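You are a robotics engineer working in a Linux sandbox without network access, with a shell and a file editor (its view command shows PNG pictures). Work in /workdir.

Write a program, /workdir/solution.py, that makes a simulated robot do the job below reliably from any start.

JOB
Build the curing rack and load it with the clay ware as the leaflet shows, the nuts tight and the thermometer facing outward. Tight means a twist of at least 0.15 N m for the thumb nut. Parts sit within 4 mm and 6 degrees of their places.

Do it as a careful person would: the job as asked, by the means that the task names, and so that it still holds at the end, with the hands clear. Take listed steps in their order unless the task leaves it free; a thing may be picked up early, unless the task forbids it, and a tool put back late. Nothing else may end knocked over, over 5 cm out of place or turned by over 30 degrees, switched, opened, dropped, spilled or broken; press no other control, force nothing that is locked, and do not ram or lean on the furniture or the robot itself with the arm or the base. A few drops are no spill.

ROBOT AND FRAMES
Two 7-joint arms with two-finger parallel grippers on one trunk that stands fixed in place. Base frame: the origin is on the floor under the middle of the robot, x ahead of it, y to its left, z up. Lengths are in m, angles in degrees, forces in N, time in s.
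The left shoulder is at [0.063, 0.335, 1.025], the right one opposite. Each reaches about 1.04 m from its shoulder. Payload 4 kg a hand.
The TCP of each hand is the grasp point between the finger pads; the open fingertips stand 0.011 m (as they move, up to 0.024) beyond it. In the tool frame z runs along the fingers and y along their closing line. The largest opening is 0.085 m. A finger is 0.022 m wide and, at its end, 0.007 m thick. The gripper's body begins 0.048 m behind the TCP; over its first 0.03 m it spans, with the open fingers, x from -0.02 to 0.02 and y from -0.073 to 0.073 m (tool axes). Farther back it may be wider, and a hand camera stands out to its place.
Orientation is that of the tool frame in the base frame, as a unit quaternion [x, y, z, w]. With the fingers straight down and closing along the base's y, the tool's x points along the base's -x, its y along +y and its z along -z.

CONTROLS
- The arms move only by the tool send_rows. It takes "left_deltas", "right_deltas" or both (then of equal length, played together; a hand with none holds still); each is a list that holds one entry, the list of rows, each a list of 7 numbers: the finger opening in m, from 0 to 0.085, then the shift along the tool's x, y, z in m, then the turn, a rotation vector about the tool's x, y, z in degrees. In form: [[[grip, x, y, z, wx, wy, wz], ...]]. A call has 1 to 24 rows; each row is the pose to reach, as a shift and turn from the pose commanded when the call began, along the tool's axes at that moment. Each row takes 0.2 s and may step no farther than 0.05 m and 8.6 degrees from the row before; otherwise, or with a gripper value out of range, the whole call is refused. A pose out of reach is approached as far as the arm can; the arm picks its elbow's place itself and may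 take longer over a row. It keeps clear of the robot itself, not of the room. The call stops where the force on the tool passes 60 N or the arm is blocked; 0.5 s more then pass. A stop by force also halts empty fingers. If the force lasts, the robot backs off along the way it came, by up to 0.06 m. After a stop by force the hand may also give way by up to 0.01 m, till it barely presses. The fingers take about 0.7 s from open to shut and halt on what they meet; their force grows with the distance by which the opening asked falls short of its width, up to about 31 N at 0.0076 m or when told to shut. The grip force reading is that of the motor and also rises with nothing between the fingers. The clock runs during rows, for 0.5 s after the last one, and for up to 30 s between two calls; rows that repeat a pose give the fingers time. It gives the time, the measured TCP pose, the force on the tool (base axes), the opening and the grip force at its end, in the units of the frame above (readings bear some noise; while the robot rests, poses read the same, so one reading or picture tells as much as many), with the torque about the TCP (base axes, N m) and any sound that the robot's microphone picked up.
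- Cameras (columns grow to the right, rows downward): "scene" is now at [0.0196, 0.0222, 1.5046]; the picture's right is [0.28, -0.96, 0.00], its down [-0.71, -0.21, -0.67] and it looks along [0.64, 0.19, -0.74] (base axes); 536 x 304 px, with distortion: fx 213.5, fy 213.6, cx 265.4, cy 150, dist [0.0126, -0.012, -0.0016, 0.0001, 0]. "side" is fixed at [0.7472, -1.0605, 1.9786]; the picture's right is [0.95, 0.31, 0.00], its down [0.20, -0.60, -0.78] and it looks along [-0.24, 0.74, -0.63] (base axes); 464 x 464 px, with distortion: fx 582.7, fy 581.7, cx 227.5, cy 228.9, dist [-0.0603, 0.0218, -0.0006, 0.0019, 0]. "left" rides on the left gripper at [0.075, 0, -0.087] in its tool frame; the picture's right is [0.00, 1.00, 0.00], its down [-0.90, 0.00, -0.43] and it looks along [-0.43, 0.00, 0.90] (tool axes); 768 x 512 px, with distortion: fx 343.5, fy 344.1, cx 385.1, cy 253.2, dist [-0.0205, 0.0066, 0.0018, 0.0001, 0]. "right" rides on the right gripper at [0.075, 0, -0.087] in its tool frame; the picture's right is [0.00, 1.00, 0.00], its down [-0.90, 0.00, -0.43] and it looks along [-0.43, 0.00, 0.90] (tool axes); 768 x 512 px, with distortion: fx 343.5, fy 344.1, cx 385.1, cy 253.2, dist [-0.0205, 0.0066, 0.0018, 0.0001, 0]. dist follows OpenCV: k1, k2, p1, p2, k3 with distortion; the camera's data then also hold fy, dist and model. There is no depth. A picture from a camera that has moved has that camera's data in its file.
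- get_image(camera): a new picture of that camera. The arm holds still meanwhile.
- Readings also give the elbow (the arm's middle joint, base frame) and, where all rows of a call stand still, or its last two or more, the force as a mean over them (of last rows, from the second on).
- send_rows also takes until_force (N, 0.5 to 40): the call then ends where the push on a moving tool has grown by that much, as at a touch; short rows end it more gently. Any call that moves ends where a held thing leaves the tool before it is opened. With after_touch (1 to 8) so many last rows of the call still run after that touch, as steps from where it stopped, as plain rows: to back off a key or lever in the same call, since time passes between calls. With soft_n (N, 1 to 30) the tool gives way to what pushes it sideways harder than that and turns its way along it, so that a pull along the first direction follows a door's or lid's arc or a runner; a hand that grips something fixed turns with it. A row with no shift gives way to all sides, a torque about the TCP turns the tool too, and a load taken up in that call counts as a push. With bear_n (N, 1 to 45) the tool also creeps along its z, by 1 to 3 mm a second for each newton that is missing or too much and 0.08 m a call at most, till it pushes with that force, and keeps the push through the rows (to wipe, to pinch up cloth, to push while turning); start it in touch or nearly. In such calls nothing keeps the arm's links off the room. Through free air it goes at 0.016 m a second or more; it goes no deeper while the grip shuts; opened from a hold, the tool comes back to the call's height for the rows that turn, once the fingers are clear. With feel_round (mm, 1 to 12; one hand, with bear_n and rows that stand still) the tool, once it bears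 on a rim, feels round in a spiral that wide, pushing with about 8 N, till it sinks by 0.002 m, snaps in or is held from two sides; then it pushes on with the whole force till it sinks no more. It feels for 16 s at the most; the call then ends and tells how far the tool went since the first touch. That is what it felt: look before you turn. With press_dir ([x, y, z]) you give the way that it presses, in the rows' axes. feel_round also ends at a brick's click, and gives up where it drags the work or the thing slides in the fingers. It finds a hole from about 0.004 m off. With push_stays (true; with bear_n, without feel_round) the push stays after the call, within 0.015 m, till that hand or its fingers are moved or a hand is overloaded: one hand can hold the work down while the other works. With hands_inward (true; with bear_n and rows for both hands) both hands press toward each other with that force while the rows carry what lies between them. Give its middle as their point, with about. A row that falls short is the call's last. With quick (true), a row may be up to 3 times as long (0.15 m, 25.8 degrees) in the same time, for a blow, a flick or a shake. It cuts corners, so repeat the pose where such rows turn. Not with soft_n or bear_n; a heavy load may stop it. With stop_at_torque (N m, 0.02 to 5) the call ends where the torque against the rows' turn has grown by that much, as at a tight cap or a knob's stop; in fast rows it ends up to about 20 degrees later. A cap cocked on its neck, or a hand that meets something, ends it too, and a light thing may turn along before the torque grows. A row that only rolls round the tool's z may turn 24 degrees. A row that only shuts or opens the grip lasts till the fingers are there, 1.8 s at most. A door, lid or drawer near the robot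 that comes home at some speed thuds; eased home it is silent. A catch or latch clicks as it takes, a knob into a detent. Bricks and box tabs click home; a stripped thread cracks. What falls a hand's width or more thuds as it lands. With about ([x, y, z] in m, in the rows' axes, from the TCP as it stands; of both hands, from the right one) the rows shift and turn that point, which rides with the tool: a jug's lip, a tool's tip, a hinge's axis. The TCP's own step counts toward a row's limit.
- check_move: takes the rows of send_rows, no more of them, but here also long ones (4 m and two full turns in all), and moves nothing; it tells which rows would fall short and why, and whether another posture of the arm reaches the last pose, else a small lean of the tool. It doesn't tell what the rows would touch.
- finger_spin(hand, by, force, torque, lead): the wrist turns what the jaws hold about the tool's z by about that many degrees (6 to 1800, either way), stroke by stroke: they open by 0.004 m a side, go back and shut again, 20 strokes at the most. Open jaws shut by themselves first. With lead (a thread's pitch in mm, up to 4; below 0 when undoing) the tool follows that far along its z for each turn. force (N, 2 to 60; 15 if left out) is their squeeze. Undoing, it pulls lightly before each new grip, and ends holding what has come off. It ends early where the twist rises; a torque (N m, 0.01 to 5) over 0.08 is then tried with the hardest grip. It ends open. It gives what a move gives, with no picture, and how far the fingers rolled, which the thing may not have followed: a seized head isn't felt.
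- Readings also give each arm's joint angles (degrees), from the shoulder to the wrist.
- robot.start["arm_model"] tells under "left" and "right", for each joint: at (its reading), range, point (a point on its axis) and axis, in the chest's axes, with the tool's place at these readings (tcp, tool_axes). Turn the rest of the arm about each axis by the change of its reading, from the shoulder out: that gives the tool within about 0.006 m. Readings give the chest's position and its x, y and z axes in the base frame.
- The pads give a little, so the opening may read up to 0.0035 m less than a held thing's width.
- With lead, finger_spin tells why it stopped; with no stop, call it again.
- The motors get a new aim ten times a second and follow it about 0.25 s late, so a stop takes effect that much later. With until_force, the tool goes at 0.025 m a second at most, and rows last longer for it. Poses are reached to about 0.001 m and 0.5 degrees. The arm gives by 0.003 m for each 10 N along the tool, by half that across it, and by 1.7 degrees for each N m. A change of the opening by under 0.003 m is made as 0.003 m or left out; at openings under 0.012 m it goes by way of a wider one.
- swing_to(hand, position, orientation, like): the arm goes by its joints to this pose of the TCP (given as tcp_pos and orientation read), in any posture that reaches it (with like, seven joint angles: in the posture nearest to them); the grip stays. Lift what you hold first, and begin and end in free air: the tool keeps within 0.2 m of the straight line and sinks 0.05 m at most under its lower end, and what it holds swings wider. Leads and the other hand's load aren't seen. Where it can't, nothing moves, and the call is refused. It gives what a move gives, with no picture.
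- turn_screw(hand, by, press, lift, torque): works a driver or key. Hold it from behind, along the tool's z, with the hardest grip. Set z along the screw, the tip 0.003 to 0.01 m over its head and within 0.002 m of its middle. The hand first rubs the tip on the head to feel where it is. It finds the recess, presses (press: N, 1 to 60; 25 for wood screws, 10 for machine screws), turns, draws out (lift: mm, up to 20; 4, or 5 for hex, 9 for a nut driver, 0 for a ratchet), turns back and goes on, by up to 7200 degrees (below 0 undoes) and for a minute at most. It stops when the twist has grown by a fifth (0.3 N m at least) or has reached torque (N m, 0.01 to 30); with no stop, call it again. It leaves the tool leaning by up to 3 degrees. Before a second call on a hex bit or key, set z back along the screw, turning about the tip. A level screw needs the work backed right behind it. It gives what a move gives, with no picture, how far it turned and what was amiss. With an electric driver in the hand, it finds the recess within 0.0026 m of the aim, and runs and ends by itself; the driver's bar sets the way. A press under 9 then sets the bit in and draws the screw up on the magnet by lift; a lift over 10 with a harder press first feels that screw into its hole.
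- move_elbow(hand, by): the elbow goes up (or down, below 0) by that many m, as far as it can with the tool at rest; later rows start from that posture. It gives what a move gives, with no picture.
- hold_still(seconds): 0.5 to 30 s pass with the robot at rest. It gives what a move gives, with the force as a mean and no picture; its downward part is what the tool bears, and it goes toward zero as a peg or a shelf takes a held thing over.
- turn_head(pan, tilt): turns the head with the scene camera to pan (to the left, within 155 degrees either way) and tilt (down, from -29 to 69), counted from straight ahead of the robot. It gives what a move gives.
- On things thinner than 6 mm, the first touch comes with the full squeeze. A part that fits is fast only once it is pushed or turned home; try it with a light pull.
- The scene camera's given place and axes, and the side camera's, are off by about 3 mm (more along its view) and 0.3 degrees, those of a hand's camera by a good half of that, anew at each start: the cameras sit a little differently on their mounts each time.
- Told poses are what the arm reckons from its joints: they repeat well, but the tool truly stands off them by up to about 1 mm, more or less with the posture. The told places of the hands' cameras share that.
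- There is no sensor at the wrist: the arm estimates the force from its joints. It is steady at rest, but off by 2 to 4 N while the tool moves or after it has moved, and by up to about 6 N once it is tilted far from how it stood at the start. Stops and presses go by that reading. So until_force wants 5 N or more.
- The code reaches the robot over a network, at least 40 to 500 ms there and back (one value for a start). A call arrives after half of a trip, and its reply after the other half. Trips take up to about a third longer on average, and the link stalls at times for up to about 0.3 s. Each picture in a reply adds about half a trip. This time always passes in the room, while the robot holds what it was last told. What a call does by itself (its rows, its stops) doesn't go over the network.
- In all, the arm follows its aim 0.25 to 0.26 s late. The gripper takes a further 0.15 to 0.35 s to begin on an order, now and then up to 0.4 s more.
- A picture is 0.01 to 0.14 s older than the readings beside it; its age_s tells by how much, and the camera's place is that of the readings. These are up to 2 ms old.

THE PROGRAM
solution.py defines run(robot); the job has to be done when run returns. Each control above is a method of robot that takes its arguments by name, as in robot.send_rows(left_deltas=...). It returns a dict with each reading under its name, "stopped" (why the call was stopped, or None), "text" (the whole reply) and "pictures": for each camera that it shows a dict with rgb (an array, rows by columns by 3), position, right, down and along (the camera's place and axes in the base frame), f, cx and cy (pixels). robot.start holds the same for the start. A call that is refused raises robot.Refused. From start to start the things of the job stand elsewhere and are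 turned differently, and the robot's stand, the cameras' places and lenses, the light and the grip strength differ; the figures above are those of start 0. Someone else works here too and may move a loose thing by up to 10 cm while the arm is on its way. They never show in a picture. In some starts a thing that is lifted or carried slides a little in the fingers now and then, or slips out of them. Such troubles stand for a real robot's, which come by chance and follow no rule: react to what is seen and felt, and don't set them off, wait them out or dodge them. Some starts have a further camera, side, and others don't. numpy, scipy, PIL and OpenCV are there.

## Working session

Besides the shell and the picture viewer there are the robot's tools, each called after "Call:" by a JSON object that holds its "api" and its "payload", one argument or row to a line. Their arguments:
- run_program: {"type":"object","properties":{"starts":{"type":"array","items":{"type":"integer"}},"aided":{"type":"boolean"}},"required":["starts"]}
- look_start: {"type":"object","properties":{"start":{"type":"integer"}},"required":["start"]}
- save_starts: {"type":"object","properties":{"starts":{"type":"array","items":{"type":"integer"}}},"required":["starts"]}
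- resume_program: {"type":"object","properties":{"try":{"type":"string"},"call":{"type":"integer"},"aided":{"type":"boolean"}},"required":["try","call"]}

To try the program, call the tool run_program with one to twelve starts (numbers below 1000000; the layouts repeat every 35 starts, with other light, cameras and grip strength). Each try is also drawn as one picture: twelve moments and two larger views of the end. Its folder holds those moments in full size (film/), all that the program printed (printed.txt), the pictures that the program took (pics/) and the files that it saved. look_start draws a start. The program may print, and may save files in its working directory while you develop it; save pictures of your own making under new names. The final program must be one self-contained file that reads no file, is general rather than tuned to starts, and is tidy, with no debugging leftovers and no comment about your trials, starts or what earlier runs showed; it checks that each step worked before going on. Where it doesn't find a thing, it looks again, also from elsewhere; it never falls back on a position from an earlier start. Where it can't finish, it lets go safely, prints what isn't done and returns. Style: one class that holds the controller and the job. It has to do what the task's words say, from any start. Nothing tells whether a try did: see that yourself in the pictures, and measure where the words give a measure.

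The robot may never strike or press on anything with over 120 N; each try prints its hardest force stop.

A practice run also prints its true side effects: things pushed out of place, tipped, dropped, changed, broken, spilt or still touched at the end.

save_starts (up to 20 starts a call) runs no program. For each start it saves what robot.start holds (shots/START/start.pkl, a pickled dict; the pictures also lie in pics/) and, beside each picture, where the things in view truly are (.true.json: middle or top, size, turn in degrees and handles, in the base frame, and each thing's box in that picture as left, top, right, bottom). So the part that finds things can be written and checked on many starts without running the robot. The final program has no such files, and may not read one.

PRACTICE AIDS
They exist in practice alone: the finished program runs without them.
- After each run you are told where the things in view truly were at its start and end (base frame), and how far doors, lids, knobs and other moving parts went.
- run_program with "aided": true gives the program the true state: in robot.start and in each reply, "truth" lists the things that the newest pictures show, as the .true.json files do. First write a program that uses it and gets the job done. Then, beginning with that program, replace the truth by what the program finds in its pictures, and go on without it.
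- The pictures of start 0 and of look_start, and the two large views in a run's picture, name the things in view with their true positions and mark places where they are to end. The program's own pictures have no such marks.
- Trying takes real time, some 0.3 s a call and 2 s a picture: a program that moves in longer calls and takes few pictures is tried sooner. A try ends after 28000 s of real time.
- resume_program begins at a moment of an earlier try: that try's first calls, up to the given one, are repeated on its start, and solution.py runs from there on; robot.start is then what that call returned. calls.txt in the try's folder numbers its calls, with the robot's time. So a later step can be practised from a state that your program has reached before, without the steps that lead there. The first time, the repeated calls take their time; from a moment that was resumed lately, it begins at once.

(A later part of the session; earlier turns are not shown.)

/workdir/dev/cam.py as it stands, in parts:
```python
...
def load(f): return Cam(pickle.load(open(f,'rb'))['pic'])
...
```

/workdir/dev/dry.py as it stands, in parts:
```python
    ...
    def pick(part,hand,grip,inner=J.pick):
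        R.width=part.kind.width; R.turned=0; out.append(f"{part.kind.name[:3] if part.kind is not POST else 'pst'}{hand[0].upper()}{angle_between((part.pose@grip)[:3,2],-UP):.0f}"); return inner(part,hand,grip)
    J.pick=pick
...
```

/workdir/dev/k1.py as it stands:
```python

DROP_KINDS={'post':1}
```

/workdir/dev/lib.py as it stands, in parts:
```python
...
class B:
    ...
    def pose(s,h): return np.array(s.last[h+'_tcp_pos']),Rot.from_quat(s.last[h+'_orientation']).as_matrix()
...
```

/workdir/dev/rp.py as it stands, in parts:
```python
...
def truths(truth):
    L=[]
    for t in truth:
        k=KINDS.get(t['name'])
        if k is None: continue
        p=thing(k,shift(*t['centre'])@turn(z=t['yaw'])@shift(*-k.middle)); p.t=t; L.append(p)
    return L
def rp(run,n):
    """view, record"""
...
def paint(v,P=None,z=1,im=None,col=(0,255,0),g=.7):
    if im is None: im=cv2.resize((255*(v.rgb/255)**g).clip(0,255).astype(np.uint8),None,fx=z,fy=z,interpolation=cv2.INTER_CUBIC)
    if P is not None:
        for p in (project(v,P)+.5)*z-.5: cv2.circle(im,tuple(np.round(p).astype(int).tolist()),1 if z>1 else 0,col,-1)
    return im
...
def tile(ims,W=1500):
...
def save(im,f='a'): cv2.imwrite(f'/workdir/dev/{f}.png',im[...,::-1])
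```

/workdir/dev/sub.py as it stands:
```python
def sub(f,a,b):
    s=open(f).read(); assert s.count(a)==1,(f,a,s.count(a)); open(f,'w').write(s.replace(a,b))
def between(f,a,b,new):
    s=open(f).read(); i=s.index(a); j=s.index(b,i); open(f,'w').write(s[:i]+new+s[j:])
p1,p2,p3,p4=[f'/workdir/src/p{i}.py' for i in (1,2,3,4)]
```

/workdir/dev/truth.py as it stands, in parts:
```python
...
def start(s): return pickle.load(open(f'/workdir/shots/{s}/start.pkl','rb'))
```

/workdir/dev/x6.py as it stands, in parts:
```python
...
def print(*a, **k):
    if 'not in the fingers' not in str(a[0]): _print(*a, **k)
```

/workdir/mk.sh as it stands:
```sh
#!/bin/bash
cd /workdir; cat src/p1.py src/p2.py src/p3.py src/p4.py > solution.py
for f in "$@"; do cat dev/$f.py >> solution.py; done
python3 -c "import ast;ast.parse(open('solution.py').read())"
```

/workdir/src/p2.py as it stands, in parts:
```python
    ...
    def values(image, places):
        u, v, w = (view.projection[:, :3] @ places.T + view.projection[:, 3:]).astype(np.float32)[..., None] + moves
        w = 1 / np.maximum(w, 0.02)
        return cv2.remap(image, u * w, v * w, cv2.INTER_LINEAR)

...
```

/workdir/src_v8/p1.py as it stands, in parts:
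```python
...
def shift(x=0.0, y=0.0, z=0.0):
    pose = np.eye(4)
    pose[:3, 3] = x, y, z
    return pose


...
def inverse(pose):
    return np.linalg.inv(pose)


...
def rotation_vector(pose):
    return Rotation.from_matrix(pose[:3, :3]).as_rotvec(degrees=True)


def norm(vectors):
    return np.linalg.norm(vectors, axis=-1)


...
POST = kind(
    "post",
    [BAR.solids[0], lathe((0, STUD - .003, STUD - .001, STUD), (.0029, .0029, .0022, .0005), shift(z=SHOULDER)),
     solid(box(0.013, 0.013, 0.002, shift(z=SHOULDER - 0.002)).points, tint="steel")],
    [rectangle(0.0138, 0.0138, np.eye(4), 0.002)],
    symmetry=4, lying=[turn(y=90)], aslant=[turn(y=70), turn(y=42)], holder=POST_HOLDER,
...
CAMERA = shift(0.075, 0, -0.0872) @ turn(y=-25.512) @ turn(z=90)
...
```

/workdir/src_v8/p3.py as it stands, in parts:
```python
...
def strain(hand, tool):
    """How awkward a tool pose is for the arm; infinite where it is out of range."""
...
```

```bash
cd /workdir/dev; export OMP_NUM_THREADS=1 OPENBLAS_NUM_THREADS=1; awk '$1>676 && $1<706' ../runs/038_start76/log.txt | cut -c1-200; cat > r5.py <<'E'
from rp import *
import json
s=pickle.load(open('/workdir/shots/0/start.pkl','rb'))
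print([j.get('range') for j in s['arm_model']['left']['joints']] if 'joints' in s['arm_model']['left'] else s['arm_model']['left'])
for st in range(35):
    TT={}
    for f in glob.glob(f'/workdir/shots/{st}/pics/*.true.json'):
        d=json.load(open(f)); d=d if isinstance(d,list) else d['things']
        for p in truths(d): TT[tuple(p.t['centre'])]=p
    P=sorted([p for p in TT.values() if p.kind is POST],key=lambda p:p.pose[0,3])
    out=''
    for p in P[2:]:
        out+=f' ({p.pose[0,3]:.3f},{p.pose[1,3]:.3f})'
        for i in (0,1,2,-1,-2):
            c=min(max(strain('left',p.pose@sp@POST.grips[i]),strain('left',shift(z=.075)@p.pose@sp@POST.grips[i])) for sp in POST.spins)
            out+=f' {c:4.1f}'
    print(st,out)
E
python3 r5.py
```

```text
  677.8 c407   order until_fo=6.0 -> the force on the tool changed by as much as was a  z1.0171 F[-0.3, -1.2, 1.0] w0.0141
  678.8 c408  !! fill RuntimeError("the post doesn't go into its seat")
  678.8 c408  empty_hand
  678.8 c408   set_down
  682.6 c410    measure_load v72 SLID post(0.3313,-0.0770,0.9864 y-90.1 t4.3) err[0.3,5.0,-7.6 y-0.1 T3] q0.67/1.71 in[-7.6  0.2 28.3]
  688.2 c412    order until_fo=6.0 -> the force on the tool changed by as much as was a  z0.9884 F[-2.2, -0.7, 2.0] w0.0141
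  692.2 c414   next_move left cost0.0 pitch-0 direct
  692.2 c414   pick post(0.3297,-0.0798,0.9609 y-90.2 t0.3) left
  694.8 c416    examine v73x1 post(0.3302,-0.0758,0.9609 y-88.0 t0.0) err[0.2,-40.8,38.9 y2.0 T90] q1.35 s1.00
  699.5 c418    order until_fo=8.0 ->None  z0.9785 F[-2.1, 0.3, -0.7] w0.0401
  699.5 c419    examine v74x2 post(0.3308,-0.0812,0.9793 y-90.3 t0.0) err[0.8,-46.2,57.3 y-0.3 T90] q1.07 s0.88
  701.8 c420    order until_fo=8.0 ->None  z0.997 F[-1.8, 0.9, -0.9] w0.0401
  701.8 c421    examine v75x2 NOT post(0.3308,-0.0811,0.9792 y-90.3 t0.0) err[0.8,-46.1,57.2 y-0.3 T90] q0.95 s1.00
  704.5 c422  fill OPEN post cpu 46
  704.5 c422   next_move left cost0.0 pitch-0 direct
  704.5 c422   pick post(0.3308,-0.0811,0.9792 y-90.3 t0.0) left
{'at': [31.63, 2.88, 0.3, 77.15, 0.02, 99.89, 148.66], 'range': [[-175.0, 175.0], [-126.0, 126.0], [-175.0, 175.0], [2.0, 145.0], [-175.0, 175.0], [-117.0, 117.0], [-175.0, 175.0]], 'point': [[0.06, 0.33, -0.1284], [0.0628, 0.3346, 0.0], [0.0751, 0.3345, 0.2101], [0.0808, 0.3235, 0.4202], [0.2528, 0.2113, 0.4563], [0.3418, 0.1569, 0.4747], [0.342, 0.1567, 0.3072]], 'axis': [[0.0, 0.0, -1.0], [0.5245, 0.8514, 0.0], [0.0427, -0.0263, 0.9987], [0.5201, 0.8541, 0.0003], [0.8412, -0.5123, 0.1732], [0.52, 0.8541, 0.0005], [0.0015, -0.0003, -1.0]], 'slides': [False, False, False, False, False, False, False], 'tcp': [0.3422, 0.1566, 0.1652], 'tool_axes': [[-1.0, 0.0, -0.0015], [0.0, 1.0, -0.0003], [0.0015, -0.0003, -1.0]]}
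0  (0.604,0.620)  0.8  0.2  0.2  0.7  0.5 (0.674,0.622)  inf  1.1  0.4  2.0  1.1
1  (0.633,0.536)  0.7  0.1  0.2  0.6  0.5 (0.703,0.536)  inf  0.9  0.3  inf  1.2
2  (0.619,0.626)  inf  0.3  0.2  0.9  0.7 (0.688,0.629)  inf  inf  0.5  inf  1.3
3  (0.620,0.467)  0.2  0.0  0.2  0.3  0.3 (0.690,0.467)  inf  0.4  0.2  inf  1.2
4  (0.625,0.524)  0.5  0.1  0.2  0.5  0.4 (0.695,0.526)  inf  0.7  0.2  inf  inf
5  (0.611,0.627)  1.0  0.3  0.2  0.8  0.6 (0.681,0.628)  inf  inf  0.5  inf  1.2
6  (0.615,0.525)  0.4  0.0  0.2  0.4  0.4 (0.685,0.525)  inf  0.6  0.2  inf  1.1
7  (0.628,0.521)  0.5  0.1  0.2  0.5  0.4 (0.698,0.519)  inf  0.7  0.2  inf  1.2
8  (0.635,0.513)  0.6  0.1  0.2  0.6  0.5 (0.705,0.513)  inf  0.8  0.3  inf  1.2
9  (0.635,0.563)  0.9  0.2  0.2  0.8  0.6 (0.705,0.563)  inf  inf  0.4  inf  1.3
10  (0.621,0.580)  0.8  0.1  0.2  0.7  0.5 (0.691,0.582)  inf  1.0  0.3  2.0  1.2
11  (0.643,0.581)  inf  0.3  0.2  1.0  0.7 (0.713,0.581)  inf  inf  0.5  inf  1.4
12  (0.641,0.524)  0.7  0.1  0.2  0.7  0.6 (0.711,0.524)  inf  1.0  0.3  inf  inf
13  (0.635,0.463)  0.4  0.0  0.2  0.4  0.4 (0.705,0.463)  inf  0.6  0.2  inf  inf
14  (0.635,0.428)  0.3  0.0  0.2  0.4  0.4 (0.705,0.431)  inf  0.5  0.2  inf  inf
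15  (0.635,0.413)  0.3  0.0  0.2  0.4  0.4 (0.705,0.413)  inf  0.5  0.2  inf  inf
16  (0.629,0.569)  0.8  0.2  0.2  0.7  0.6 (0.699,0.570)  inf  1.1  0.3  2.1  1.2
17  (0.633,0.575)  1.0  0.2  0.2  0.8  0.6 (0.703,0.574)  inf  inf  0.4  inf  1.3
18  (0.626,0.474)  0.3  0.0  0.2  0.4  0.4 (0.696,0.477)  inf  0.5  0.2  inf  inf
19  (0.650,0.474)  0.6  0.1  0.2  0.6  0.5 (0.720,0.472)  inf  0.9  0.3  inf  inf
20  (0.685,0.427)  inf  0.3  0.2  1.1  1.0 (0.755,0.425)  inf  inf  0.5  inf  inf
21  (0.609,0.623)  0.9  0.2  0.2  0.8  0.5 (0.679,0.620)  inf  inf  0.4  inf  1.1
22  (0.665,0.422)  0.7  0.1  0.2  0.8  0.7 (0.735,0.422)  inf  1.0  0.3  inf  inf
23  (0.605,0.521)  0.2  0.0  0.2  0.3  0.3 (0.675,0.519)  inf  0.4  0.2  1.2  1.0
24  (0.635,0.513)  0.6  0.1  0.2  0.6  0.5 (0.705,0.513)  inf  0.8  0.3  inf  1.2
25  (0.620,0.422)  0.1  0.0  0.2  0.2  0.3 (0.690,0.420)  inf  0.3  0.2  1.2  1.1
26  (0.635,0.513)  0.6  0.1  0.2  0.6  0.5 (0.705,0.513)  inf  0.8  0.3  inf  1.2
27  (0.632,0.529)  0.6  0.1  0.2  0.6  0.5 (0.702,0.528)  inf  0.9  0.3  inf  1.2
28  (0.631,0.428)  0.3  0.0  0.2  0.3  0.4 (0.700,0.431)  inf  0.4  0.2  inf  inf
29  (0.625,0.578)  0.8  0.2  0.2  0.7  0.6 (0.695,0.580)  inf  1.1  0.3  2.1  1.2
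30  (0.609,0.424)  0.1  0.0  0.2  0.2  0.3 (0.679,0.420)  1.0  0.2  0.2  1.0  0.9
31  (0.685,0.463)  inf  0.3  0.2  1.2  1.1 (0.755,0.463)  inf  inf  0.6  inf  inf
32  (0.615,0.581)  0.7  0.1  0.2  0.6  0.5 (0.685,0.582)  inf  0.9  0.3  1.8  1.1
33  (0.612,0.530)  0.3  0.0  0.2  0.4  0.4 (0.682,0.532)  inf  0.5  0.2  inf  1.2
34  (0.623,0.514)  0.4  0.1  0.2  0.4  0.4 (0.693,0.514)  inf  0.6  0.2  inf  1.2
```

```bash
cd /workdir/dev; export OMP_NUM_THREADS=1 OPENBLAS_NUM_THREADS=1; cat > e6.py <<'E'
from sub import *
between(p3,'    Where the usual grip isn','    kind_of, best = part.kind','''    Where the usual grip isn't possible, a shallower one is taken, or one elsewhere along a fallen post.
    A grip in which the camera looks along a post counts as harder, since a slide can't be measured well then."""
    def surcharge(grip, grasp):
        if abs((inverse(part.pose @ grip) @ grasp)[1, 3]) > 0.002:
            return np.inf
        end_on = max(5 - 100 * norm((grip @ CAMERA)[:2, 3]), 0) if kind_of is POST else 0
        return end_on + 2.0 * sum(
            other is hand and norm((tool - grasp)[:3, 3]) < 0.02 and norm(rotation_vector(inverse(tool) @ grasp)) < 25
            for other, tool in failed)

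''')
E
python3 e6.py; cd ..; ./mk.sh; cd dev; sed -i 's/{angle_between((part.pose@grip)\[:3,2\],-UP):.0f}")/{angle_between((part.pose@grip)[:3,2],-UP)*(-1 if (part.pose@grip)[2,0]<-.01 else 1):.0f}")/' dry.py; python3 dry.py $(seq 0 2 34) > o1.txt 2>&1 & python3 dry.py $(seq 1 2 34) > o2.txt 2>&1; wait; sort -n o1.txt o2.txt | sed 's/pot[LR][-0-9]* //g; s/nut[LR][-0-9/]* //g' | cut -c1-170
```

```text
0 pstL0 pstL0 pstL10 pstL10 decL0 beaL20 beaR20 beaR10 theR28 | t1016 cpu11 span0.726 j7 105 room 12 nut
1 pstL10 pstL10 pstL10 pstL10 decL0 beaR10 beaR10 beaR10 theR10 | t962 cpu9 span0.726 j7 140 room 12 pot
2 pstL10 pstL10 pstL10 pstL-20 decL0 beaL20 beaR30 beaR20 theR28 | t1054 cpu13 span0.726 j7 156 room 13 nut
3 pstL10 pstL0 pstL10 pstL10 decL0 beaR20 beaR10 beaR20 theR20 | t958 cpu10 span0.726 j7 140 room 13 nut
4 pstL10 pstL0 pstL10 pstL10 decL0 beaR20 beaR10 beaR10 theR20 | t1004 cpu12 span0.726 j7 140 room 12 deck
5 pstL10 pstL10 pstL10 pstL-20 decL0 beaL0 beaL30 beaR20 theR20 | t1055 cpu12 span0.726 j7 153 room 13 pot
6 pstL10 pstL10 pstL10 pstL10 decL0 beaR20 beaR10 beaR10 theR20 | t968 cpu9 span0.729 j7 140 room 13 pot
7 pstL10 pstL10 pstL10 pstL10 decL0 beaR20 beaR20 beaR10 theR20 | t998 cpu11 span0.726 j7 140 room 13 pot
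8 pstL10 pstL10 pstL10 pstL10 decL0 beaL20 beaR20 beaR20 theR28 | t1018 cpu11 span0.726 j7 140 room 13 pot
9 pstL10 pstL0 pstL10 pstL-20 decL0 beaL20 beaR10 beaR10 theR22 | t1026 cpu12 span0.726 j7 159 room 13 nut
10 pstL10 pstL0 pstL10 pstL10 decL0 beaL20 beaR20 beaR20 theR20 | t1054 cpu12 span0.726 j7 95 room 13 nut
11 pstL10 pstL10 pstL10 pstL-30 decL0 beaL20 beaR30 beaR20 theR22 | t1065 cpu12 span0.726 j7 154 room 12 deck
12 pstL10 pstL10 pstL10 pstL10 decL0 beaR20 beaR10 beaR10 theR20 | t971 cpu10 span0.726 j7 140 room 13 nut
13 pstL10 pstL10 pstL10 pstL10 decL0 beaR10 beaR10 beaR10 theR10 | t963 cpu10 span0.726 j7 140 room 13 nut
14 pstL-30 pstL10 pstL10 pstL10 decL0 beaR20 beaR10 beaR10 theR20 | t956 cpu9 span0.736 j7 141 room 12 nut
15 pstL-30 pstL10 pstL10 pstL10 decL0 beaR20 beaR10 beaR10 theR20 | t952 cpu9 span0.726 j7 137 room 13 nut
16 pstL10 pstL0 pstL10 pstL10 decL0 beaL20 beaR20 beaR20 theR20 | t1051 cpu12 span0.726 j7 96 room 12 deck
17 pstL10 pstL0 pstL10 pstL-20 decL0 beaL0 beaR20 beaR10 theR28 | t1021 cpu11 span0.726 j7 157 room 13 pot
18 pstL-30 pstL10 pstL10 pstL10 decL20 beaR10 beaR0 beaR10 theR10 | t1090 cpu10 span0.726 j7 140 room 13 pot
19 pstL-30 pstL10 pstL10 pstL10 decL0 beaR20 beaR20 beaR20 theR20 | t1118 cpu10 span0.726 j7 140 room 12 nut
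20 pstL-30 pstL10 pstL10 pstL20 decL0 beaR10 beaR10 beaR20 theR20 | t1082 cpu10 span0.727 j7 150 room 13 deck
21 pstL10 pstL10 pstL10 pstL-20 decL0 beaL20 beaR20 beaR20 theR22 | t1056 cpu13 span0.726 j7 152 room 13 pot
22 pstL10 pstL10 pstL10 pstL10 decL0 beaR20 beaR20 beaR20 theR20 | t1114 cpu10 span0.731 j7 120 room 12 nut
23 pstL10 pstL10 pstL10 pstL10 decL0 beaR10 beaR10 beaR10 theR20 | t925 cpu8 span0.736 j7 140 room 13 nut
24 pstL10 pstL0 pstL10 pstL10 decL0 beaR10 beaR0 beaR10 theR20 | t961 cpu11 span0.726 j7 140 room 13 nut
25 pstL10 pstL10 pstL10 pstL10 decL0 beaR10 beaR0 beaR10 theR20 | t935 cpu9 span0.729 j7 140 room 13 nut
26 pstL10 pstL0 pstL10 pstL10 decL0 beaR20 beaR10 beaR10 theR20 | t966 cpu10 span0.732 j7 140 room 13 deck
27 pstL-20 pstL10 pstL10 pstL10 decL0 beaR10 beaR10 beaR10 theR20 | t1108 cpu12 span0.726 j7 145 room 12 pot
28 pstL-20 pstL10 pstL10 pstL10 decL0 beaR20 beaR10 beaR20 theR20 | t959 cpu10 span0.726 j7 140 room 13 pot
29 pstL10 pstL10 pstL10 pstL10 decL0 beaR20 beaR10 beaR10 theR20 | t1012 cpu11 span0.726 j7 135 room 12 pot
30 pstL-30 pstL10 pstL10 pstL10 decL0 beaR10 beaR10 beaR10 theR20 | t966 cpu10 span0.726 j7 140 room 12 pot
31 pstL-30 pstL10 pstL10 pstL20 decL0 beaR30 beaR20 beaR20 theR30 | t1001 cpu11 span0.732 j7 147 room 13 pot
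32 pstL10 pstL0 pstL10 pstL10 decL0 beaL20 beaR20 beaR10 theR22 | t1018 cpu11 span0.726 j7 94 room 14 thermometer
33 pstL10 pstL10 pstL10 pstL10 decL0 beaR10 beaR10 beaR10 theR10 | t995 cpu12 span0.726 j7 140 room 13 deck
34 pstL10 pstL10 pstL10 pstL10 decL0 beaR20 beaR10 beaR10 theR20 | t967 cpu9 span0.733 j7 140 room 12 thermometer
```

```bash
cd /workdir; printf "\nDROP_KINDS={'beaker':1,'thermometer':1,'deck':1}\nSKIP=('nut',)\n" > dev/k1.py; ./mk.sh hooks k1 x6
```

```text
(no output)
```

Call:
{"api": "run_program", "payload": {
  "starts": [84,81,72],
  "aided": true
}}

```text
start 84: the program ran to its end; ended at 628 s after 293 calls; force stops 0; side effects: none; picture: runs/039_start84/film.png
truly, at the start (base frame, m): blue oven pan middle [0.536, 0.012, 0.929], turned -96.0 degrees; upper deck middle [0.615, 0.302, 0.941], turned 2.0 degrees; square post middle [0.495, 0.422, 0.979], turned -88.0 degrees; square post middle [0.565, 0.425, 0.979], turned -88.0 degrees; square post middle [0.635, 0.428, 0.979], turned -88.0 degrees; square post middle [0.705, 0.431, 0.979], turned -88.0 degrees; little clay pot middle [0.487, -0.319, 0.955], turned -87.0 degrees; clay beaker middle [0.491, -0.413, 0.951], turned -87.0 degrees; little clay pot middle [0.59, -0.248, 0.951], turned 17.0 degrees; clay beaker middle [0.612, -0.357, 0.951], turned 172.0 degrees; little clay pot middle [0.694, -0.31, 0.955], turned -87.0 degrees; clay beaker middle [0.699, -0.404, 0.951], turned -87.0 degrees; oven thermometer middle [0.729, -0.468, 0.958], turned -87.0 degrees; thumb nut middle [0.484, -0.484, 0.932], turned -87.0 degrees; thumb nut middle [0.542, -0.482, 0.932], turned -87.0 degrees; thumb nut middle [0.6, -0.479, 0.932], turned -87.0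 degrees
truly, at the end (base frame, m): blue oven pan middle [0.536, 0.012, 0.929], turned -96.0 degrees; upper deck middle [0.571, 0.085, 1.031], turned -80.0 degrees; square post middle [0.583, -0.126, 0.973], turned -6.0 degrees; square post middle [0.458, -0.112, 0.973], turned -97.0 degrees; square post middle [0.613, 0.136, 0.973], turned -96.0 degrees; square post middle [0.488, 0.151, 0.973], turned -96.0 degrees; little clay pot middle [0.544, 0.096, 0.949], turned -19.0 degrees; clay beaker middle [0.491, -0.413, 0.951], turned -87.0 degrees; little clay pot middle [0.536, 0.013, 0.949], turned 41.0 degrees; clay beaker middle [0.612, -0.357, 0.951], turned 172.0 degrees; little clay pot middle [0.527, -0.07, 0.949], turned -19.0 degrees; clay beaker middle [0.699, -0.404, 0.951], turned -87.0 degrees; oven thermometer middle [0.729, -0.468, 0.958], turned -87.0 degrees; thumb nut middle [0.484, -0.484, 0.932], turned -87.0 degrees; thumb nut middle [0.542, -0.482, 0.932], turned -87.0 degrees; thumb nut middle [0.6, -0.479, 0.932], turned -87.0 degrees
seek None pot(0.6789,-0.3360,0.9544 y0.0 t0.0) err[0.9,-0.0,-0.6 T0] 17s v23-25
seek [0.5  0.1  1.07] deck(0.5572,0.0484,0.0159 y-0.0 t0.0) err[-13.8,-36.6,-1015.1 y80.0 T13] 154s v70-84
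trying again: the deck can't be found
FAILED a deck can't be fitted
end 627.5 pics 84 cpu 70

start 81: the program ran to its end; ended at 2058 s after 679 calls; force stops 0; side effects: none; picture: runs/039_start81/film.png
truly, at the start (base frame, m): blue oven pan middle [0.549, 0.161, 0.929], turned -90.0 degrees; upper deck middle [0.617, 0.457, 0.941], turned -1.0 degrees; square post middle [0.503, 0.583, 0.979], turned -91.0 degrees; square post middle [0.573, 0.582, 0.979], turned -91.0 degrees; square post middle [0.643, 0.581, 0.979], turned -91.0 degrees; square post middle [0.713, 0.581, 0.979], turned -91.0 degrees; little clay pot middle [0.475, -0.174, 0.955], turned -91.0 degrees; clay beaker middle [0.474, -0.268, 0.951], turned -91.0 degrees; little clay pot middle [0.579, -0.175, 0.955], turned -91.0 degrees; clay beaker middle [0.604, -0.266, 0.951], turned 1.0 degrees; little clay pot middle [0.683, -0.176, 0.955], turned -91.0 degrees; clay beaker middle [0.682, -0.27, 0.951], turned -91.0 degrees; oven thermometer middle [0.708, -0.336, 0.958], turned -91.0 degrees; thumb nut middle [0.463, -0.339, 0.932], turned -91.0 degrees; thumb nut middle [0.521, -0.339, 0.932], turned -91.0 degrees; thumb nut middle [0.579, -0.34, 0.932], turned -91.0 degrees
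truly, at the end (base frame, m): blue oven pan middle [0.549, 0.161, 0.929], turned -90.0 degrees; upper deck middle [0.551, 0.161, 1.03], turned -90.0 degrees; square post middle [0.613, 0.029, 0.973], turned -90.0 degrees; square post middle [0.612, 0.293, 0.973], turned -90.0 degrees; square post middle [0.487, 0.029, 0.973], turned -90.0 degrees; square post middle [0.486, 0.293, 0.973], turned 0.0 degrees; little clay pot middle [0.55, 0.246, 0.949], turned -40.0 degrees; clay beaker middle [0.279, 0.161, 0.941], turned -174.0 degrees; little clay pot middle [0.55, 0.161, 0.949], turned -59.0 degrees; clay beaker middle [0.331, -0.159, 0.941], turned -39.0 degrees; little clay pot middle [0.55, 0.077, 0.949], turned -15.0 degrees; clay beaker middle [0.55, 0.075, 1.043], turned -89.0 degrees; oven thermometer middle [0.508, 0.178, 1.024], turned 147.0 degrees; thumb nut middle [0.463, -0.339, 0.932], turned -91.0 degrees; thumb nut middle [0.521, -0.339, 0.932], turned -91.0 degrees; thumb nut middle [0.579, -0.34, 0.932], turned -91.0 degrees
seek None pot(0.5212,-0.1841,0.9552 y0.0 t0.0) err[-0.8,0.9,0.2 T0] 18s v16-18
seek [0.58 0.39 1.16] deck(0.6141,0.4538,0.9413 y-1.6 t0.0) err[0.1,-0.2,0.3 y-0.6 T0] 16s v67-69
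seek [ 0.49 -0.15  0.99] beaker(0.4981,-0.1812,0.9498 y0.0 t0.0) err[-0.9,-0.2,-1.2 T0] 32s v82-84
seek [ 0.58 -0.12  0.99] beaker(0.5854,-0.0868,0.9404 y67.6 t71.2) err[-0.6,0.2,-1.6 T71] 18s v95-97
seek [ 0.6  -0.07  1.04] beaker(0.6214,-0.1039,0.9429 y0.2 t14.7) err[0.4,1.1,-2.1 T17] 17s v113-115
seek [0.49 0.19 1.12] thermometer(0.5124,0.1665,1.0255 y81.8 t90.0) err[5.4,-11.5,1.5 y-65.2 T90] 35s v130-133
trying again: no hand can bring the thermometer to its seat
seek None thermometer(0.5070,0.1778,1.0235 y146.2 t90.0) err[-1.0,-0.2,-0.5 y-0.8 T90] 57s v152-155
trying again: no hand can bring the thermometer to its seat
trying again: no hand can bring the thermometer to its seat
trying again: no hand can bring the thermometer to its seat
trying again: no hand can bring the thermometer to its seat
trying again: no hand can bring the thermometer to its seat
trying again: no hand can bring the thermometer to its seat
trying again: no hand can bring the thermometer to its seat
trying again: no hand can bring the thermometer to its seat
trying again: no hand can bring the thermometer to its seat
FAILED a thermometer can't be fitted
end 2057.8 pics 206 cpu 644

start 72: the program ran to its end; ended at 1793 s after 808 calls; force stops 0; side effects: none; picture: runs/039_start72/film.png
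truly, at the start (base frame, m): blue oven pan middle [0.514, 0.23, 0.929], turned 92.0 degrees; upper deck middle [0.599, 0.5, 0.941], turned 2.0 degrees; square post middle [0.479, 0.621, 0.979], turned -88.0 degrees; square post middle [0.549, 0.623, 0.979], turned -88.0 degrees; square post middle [0.619, 0.626, 0.979], turned -88.0 degrees; square post middle [0.688, 0.629, 0.979], turned -88.0 degrees; little clay pot middle [0.493, -0.046, 0.951], turned 95.0 degrees; clay beaker middle [0.492, -0.208, 0.951], turned -88.0 degrees; little clay pot middle [0.592, -0.11, 0.955], turned -88.0 degrees; clay beaker middle [0.628, -0.213, 0.951], turned 6.0 degrees; little clay pot middle [0.723, -0.105, 0.955], turned 20.0 degrees; clay beaker middle [0.7, -0.2, 0.951], turned -88.0 degrees; oven thermometer middle [0.729, -0.265, 0.958], turned -88.0 degrees; thumb nut middle [0.485, -0.279, 0.932], turned -88.0 degrees; thumb nut middle [0.543, -0.277, 0.932], turned -88.0 degrees; thumb nut middle [0.601, -0.275, 0.932], turned -88.0 degrees
truly, at the end (base frame, m): blue oven pan middle [0.514, 0.23, 0.929], turned 92.0 degrees; upper deck middle [0.515, 0.228, 1.03], turned -88.0 degrees; square post middle [0.581, 0.1, 0.973], turned -88.0 degrees; square post middle [0.572, 0.364, 0.973], turned -88.0 degrees; square post middle [0.455, 0.096, 0.973], turned -88.0 degrees; square post middle [0.446, 0.36, 0.973], turned -178.0 degrees; little clay pot middle [0.511, 0.314, 0.949], turned 139.0 degrees; clay beaker middle [0.512, 0.313, 1.043], turned 22.0 degrees; little clay pot middle [0.514, 0.23, 0.949], turned -102.0 degrees; clay beaker middle [0.516, 0.23, 1.043], turned -50.0 degrees; little clay pot middle [0.516, 0.147, 0.949], turned 52.0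 degrees; clay beaker middle [0.519, 0.144, 1.043], turned -25.0 degrees; oven thermometer middle [0.661, 0.001, 0.932], turned -146.0 degrees; thumb nut middle [0.485, -0.279, 0.932], turned -88.0 degrees; thumb nut middle [0.543, -0.277, 0.932], turned -88.0 degrees; thumb nut middle [0.601, -0.275, 0.932], turned -88.0 degrees
err[1.3,-0.1,-0.0 T87] 18s v102-104
seek [0.52 0.15 1.09] beaker(0.5623,0.1031,1.0484 y120.9 t22.9) err[1.3,0.1,0.4 T22] 28s v122-124
seek None beaker(0.5589,0.1058,1.0427 y0.0 t0.0) err[0.9,-0.2,-0.3 T0] 17s v128-130
seek [ 0.63 -0.09  1.01] thermometer(0.6782,-0.0113,0.9320 y-100.6 t90.0) err[17.2,-12.3,-0.0 y45.4 T70] 31s v146-148
seek None thermometer(0.6656,-0.0105,0.9133 y131.0 t32.7) err[4.6,-11.5,-18.7 y-83.0 T70] 50s v149-152
trying again: the thermometer was not where it was expected
seek None thermometer(0.6756,-0.0161,0.9320 y53.6 t90.0) err[14.6,-17.1,-0.0 y-160.4 T70] 39s v154-156
trying again: the thermometer was not where it was expected
seek None thermometer(0.6776,-0.0065,0.9319 y105.8 t90.0) err[16.6,-7.5,-0.1 y-108.2 T70] 79s v157-163
trying again: the thermometer was not where it was expected
seek None thermometer(0.6756,-0.0170,0.9320 y50.1 t90.0) err[14.6,-18.0,0.0 y-163.9 T70] 31s v164-166
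trying again: the thermometer was not where it was expected
seek None thermometer(0.6720,0.0007,0.9319 y146.8 t90.0) err[11.0,-0.3,-0.1 y-67.2 T70] 42s v167-169
trying again: the thermometer was not where it was expected
seek None thermometer(0.6770,-0.0035,0.9320 y-61.5 t90.0) err[16.0,-4.5,0.0 y84.5 T70] 45s v170-173
trying again: the thermometer was not where it was expected
seek None thermometer(0.6773,-0.0028,0.9320 y122.4 t90.0) err[16.3,-3.8,-0.0 y-91.6 T70] 53s v174-178
trying again: the thermometer was not where it was expected
seek None thermometer(0.6738,-0.0001,0.9321 y-38.2 t90.0) err[12.8,-1.1,0.1 y107.8 T70] 44s v179-181
trying again: the thermometer was not where it was expected
seek None thermometer(0.6782,0.0553,0.9372 y-94.7 t11.3) err[17.2,54.3,5.2 y51.3 T70] 48s v182-185
trying again: the thermometer was not where it was expected
seek None thermometer(0.6771,-0.0039,0.9321 y118.0 t90.0) err[16.1,-4.9,0.1 y-96.0 T70] 56s v186-190
trying again: the thermometer was not where it was expected
seek None thermometer(0.6725,0.0007,0.9320 y-32.8 t90.0) err[11.5,-0.3,0.0 y113.2 T70] 47s v191-194
trying again: the thermometer was not where it was expected
seek None thermometer(0.6780,-0.0120,0.9321 y76.5 t90.0) err[17.0,-13.0,0.1 y-137.5 T70] 44s v195-197
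trying again: the thermometer was not where it was expected
seek None thermometer(0.6768,-0.0164,0.9320 y-125.0 t90.0) err[15.8,-17.4,0.0 y21.0 T70] 44s v198-200
trying again: the thermometer was not where it was expected
FAILED a thermometer can't be fitted
end 1793.0 pics 200 cpu 244
```

```bash
cd /workdir/dev; export OMP_NUM_THREADS=1 OPENBLAS_NUM_THREADS=1; cat > r6.py <<'E'
from rp import *
ims=[]
for a in sys.argv[1:]:
    run,n=a.split(':'); v,d=rp(run,int(n)); im=paint(v,None,1); cv2.putText(im,a,(5,20),0,.6,(255,255,0),2); ims.append(im)
save(tile(ims,1560))
E
python3 r6.py 039_start84:70 039_start84:71 039_start81:152 039_start81:155 039_start72:147 039_start72:148; grep -A45 "DROP deck" ../runs/039_start84/log.txt | cut -c1-230 | head -40
```

```text
  459.5 c217    DROP deck [0.501 0.103 1.075]
  459.5 c217   !! drive RuntimeError('the deck is not in the fingers as it should be')
  459.5 c217  empty_hand
  464.1 c219  seek deck(0.5572,0.0484,1.0631 y-84.1 t0.5)
  469.5 c221   candidates v70 0.41deck(0.6763,0.3649,0.9410 y-171.9 t0.0) 0.41deck(0.5064,0.0646,0.9410 y-152.0 t0.0)
  474.6 c223   candidates v71 0.74deck(0.5803,0.2064,0.9412 y17.4 t0.0)
  482.7 c227   candidates v72 0.77deck(0.4118,0.1685,0.9406 y102.7 t0.0) 0.74deck(0.4526,0.0714,0.9408 y-164.6 t0.0)
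  500.2 c234   candidates v73 
  516.4 c241   candidates v74 0.70deck(0.5776,0.1252,0.9410 y20.4 t0.0)
  531.4 c248   candidates v75 
  545.4 c255   candidates v76 0.53deck(0.5248,0.3715,0.9409 y-117.6 t0.0) 0.43deck(0.6979,0.3937,0.9408 y-86.5 t0.0)
  560.4 c262   candidates v77 0.64deck(0.5487,-0.4100,0.9411 y31.1 t0.0)
  571.5 c267   candidates v78 0.42deck(0.5957,0.3764,0.9408 y0.2 t0.0) 0.41deck(0.5988,0.2488,0.9406 y174.2 t0.0)
  581.9 c272   candidates v79 0.50deck(0.6683,-0.4024,0.9412 y27.3 t0.0)
  592.9 c277   candidates v80 0.52deck(0.6683,0.3776,0.9409 y-177.8 t0.0) 0.32deck(0.7786,0.4100,0.9410 y-72.1 t0.0)
  592.9 c277   inspect deck(0.4526,0.0714,0.9408 y-164.6 t0.0)
  602.7 c281    examine v81x1 NOT deck(0.4526,0.0714,0.9408 y-164.6 t0.0) err[-118.4,-13.6,-90.2 y-84.6 T13] q0.26 s0.69
  602.7 c281   inspect deck(0.4118,0.1685,0.9406 y102.7 t0.0)
  606.3 c283    examine v82x1 NOT deck(0.4118,0.1685,0.9406 y102.7 t0.0) err[-159.2,83.5,-90.4 y-177.3 T13] q0.44 s0.97
  606.3 c283   inspect deck(0.5803,0.2064,0.9412 y17.4 t0.0)
  614.1 c287    examine v83x1 NOT deck(0.5803,0.2064,0.9412 y17.4 t0.0) err[9.3,121.4,-89.8 y97.4 T13] q0.24 s0.78
  614.1 c287   inspect deck(0.5776,0.1252,0.9410 y20.4 t0.0)
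  617.6 c289    examine v84x1 NOT deck(0.5776,0.1252,0.9410 y20.4 t0.0) err[6.6,40.2,-90.0 y100.4 T13] q0.29 s0.37
  617.6 c289  !! seek RuntimeError("the deck can't be found")
```

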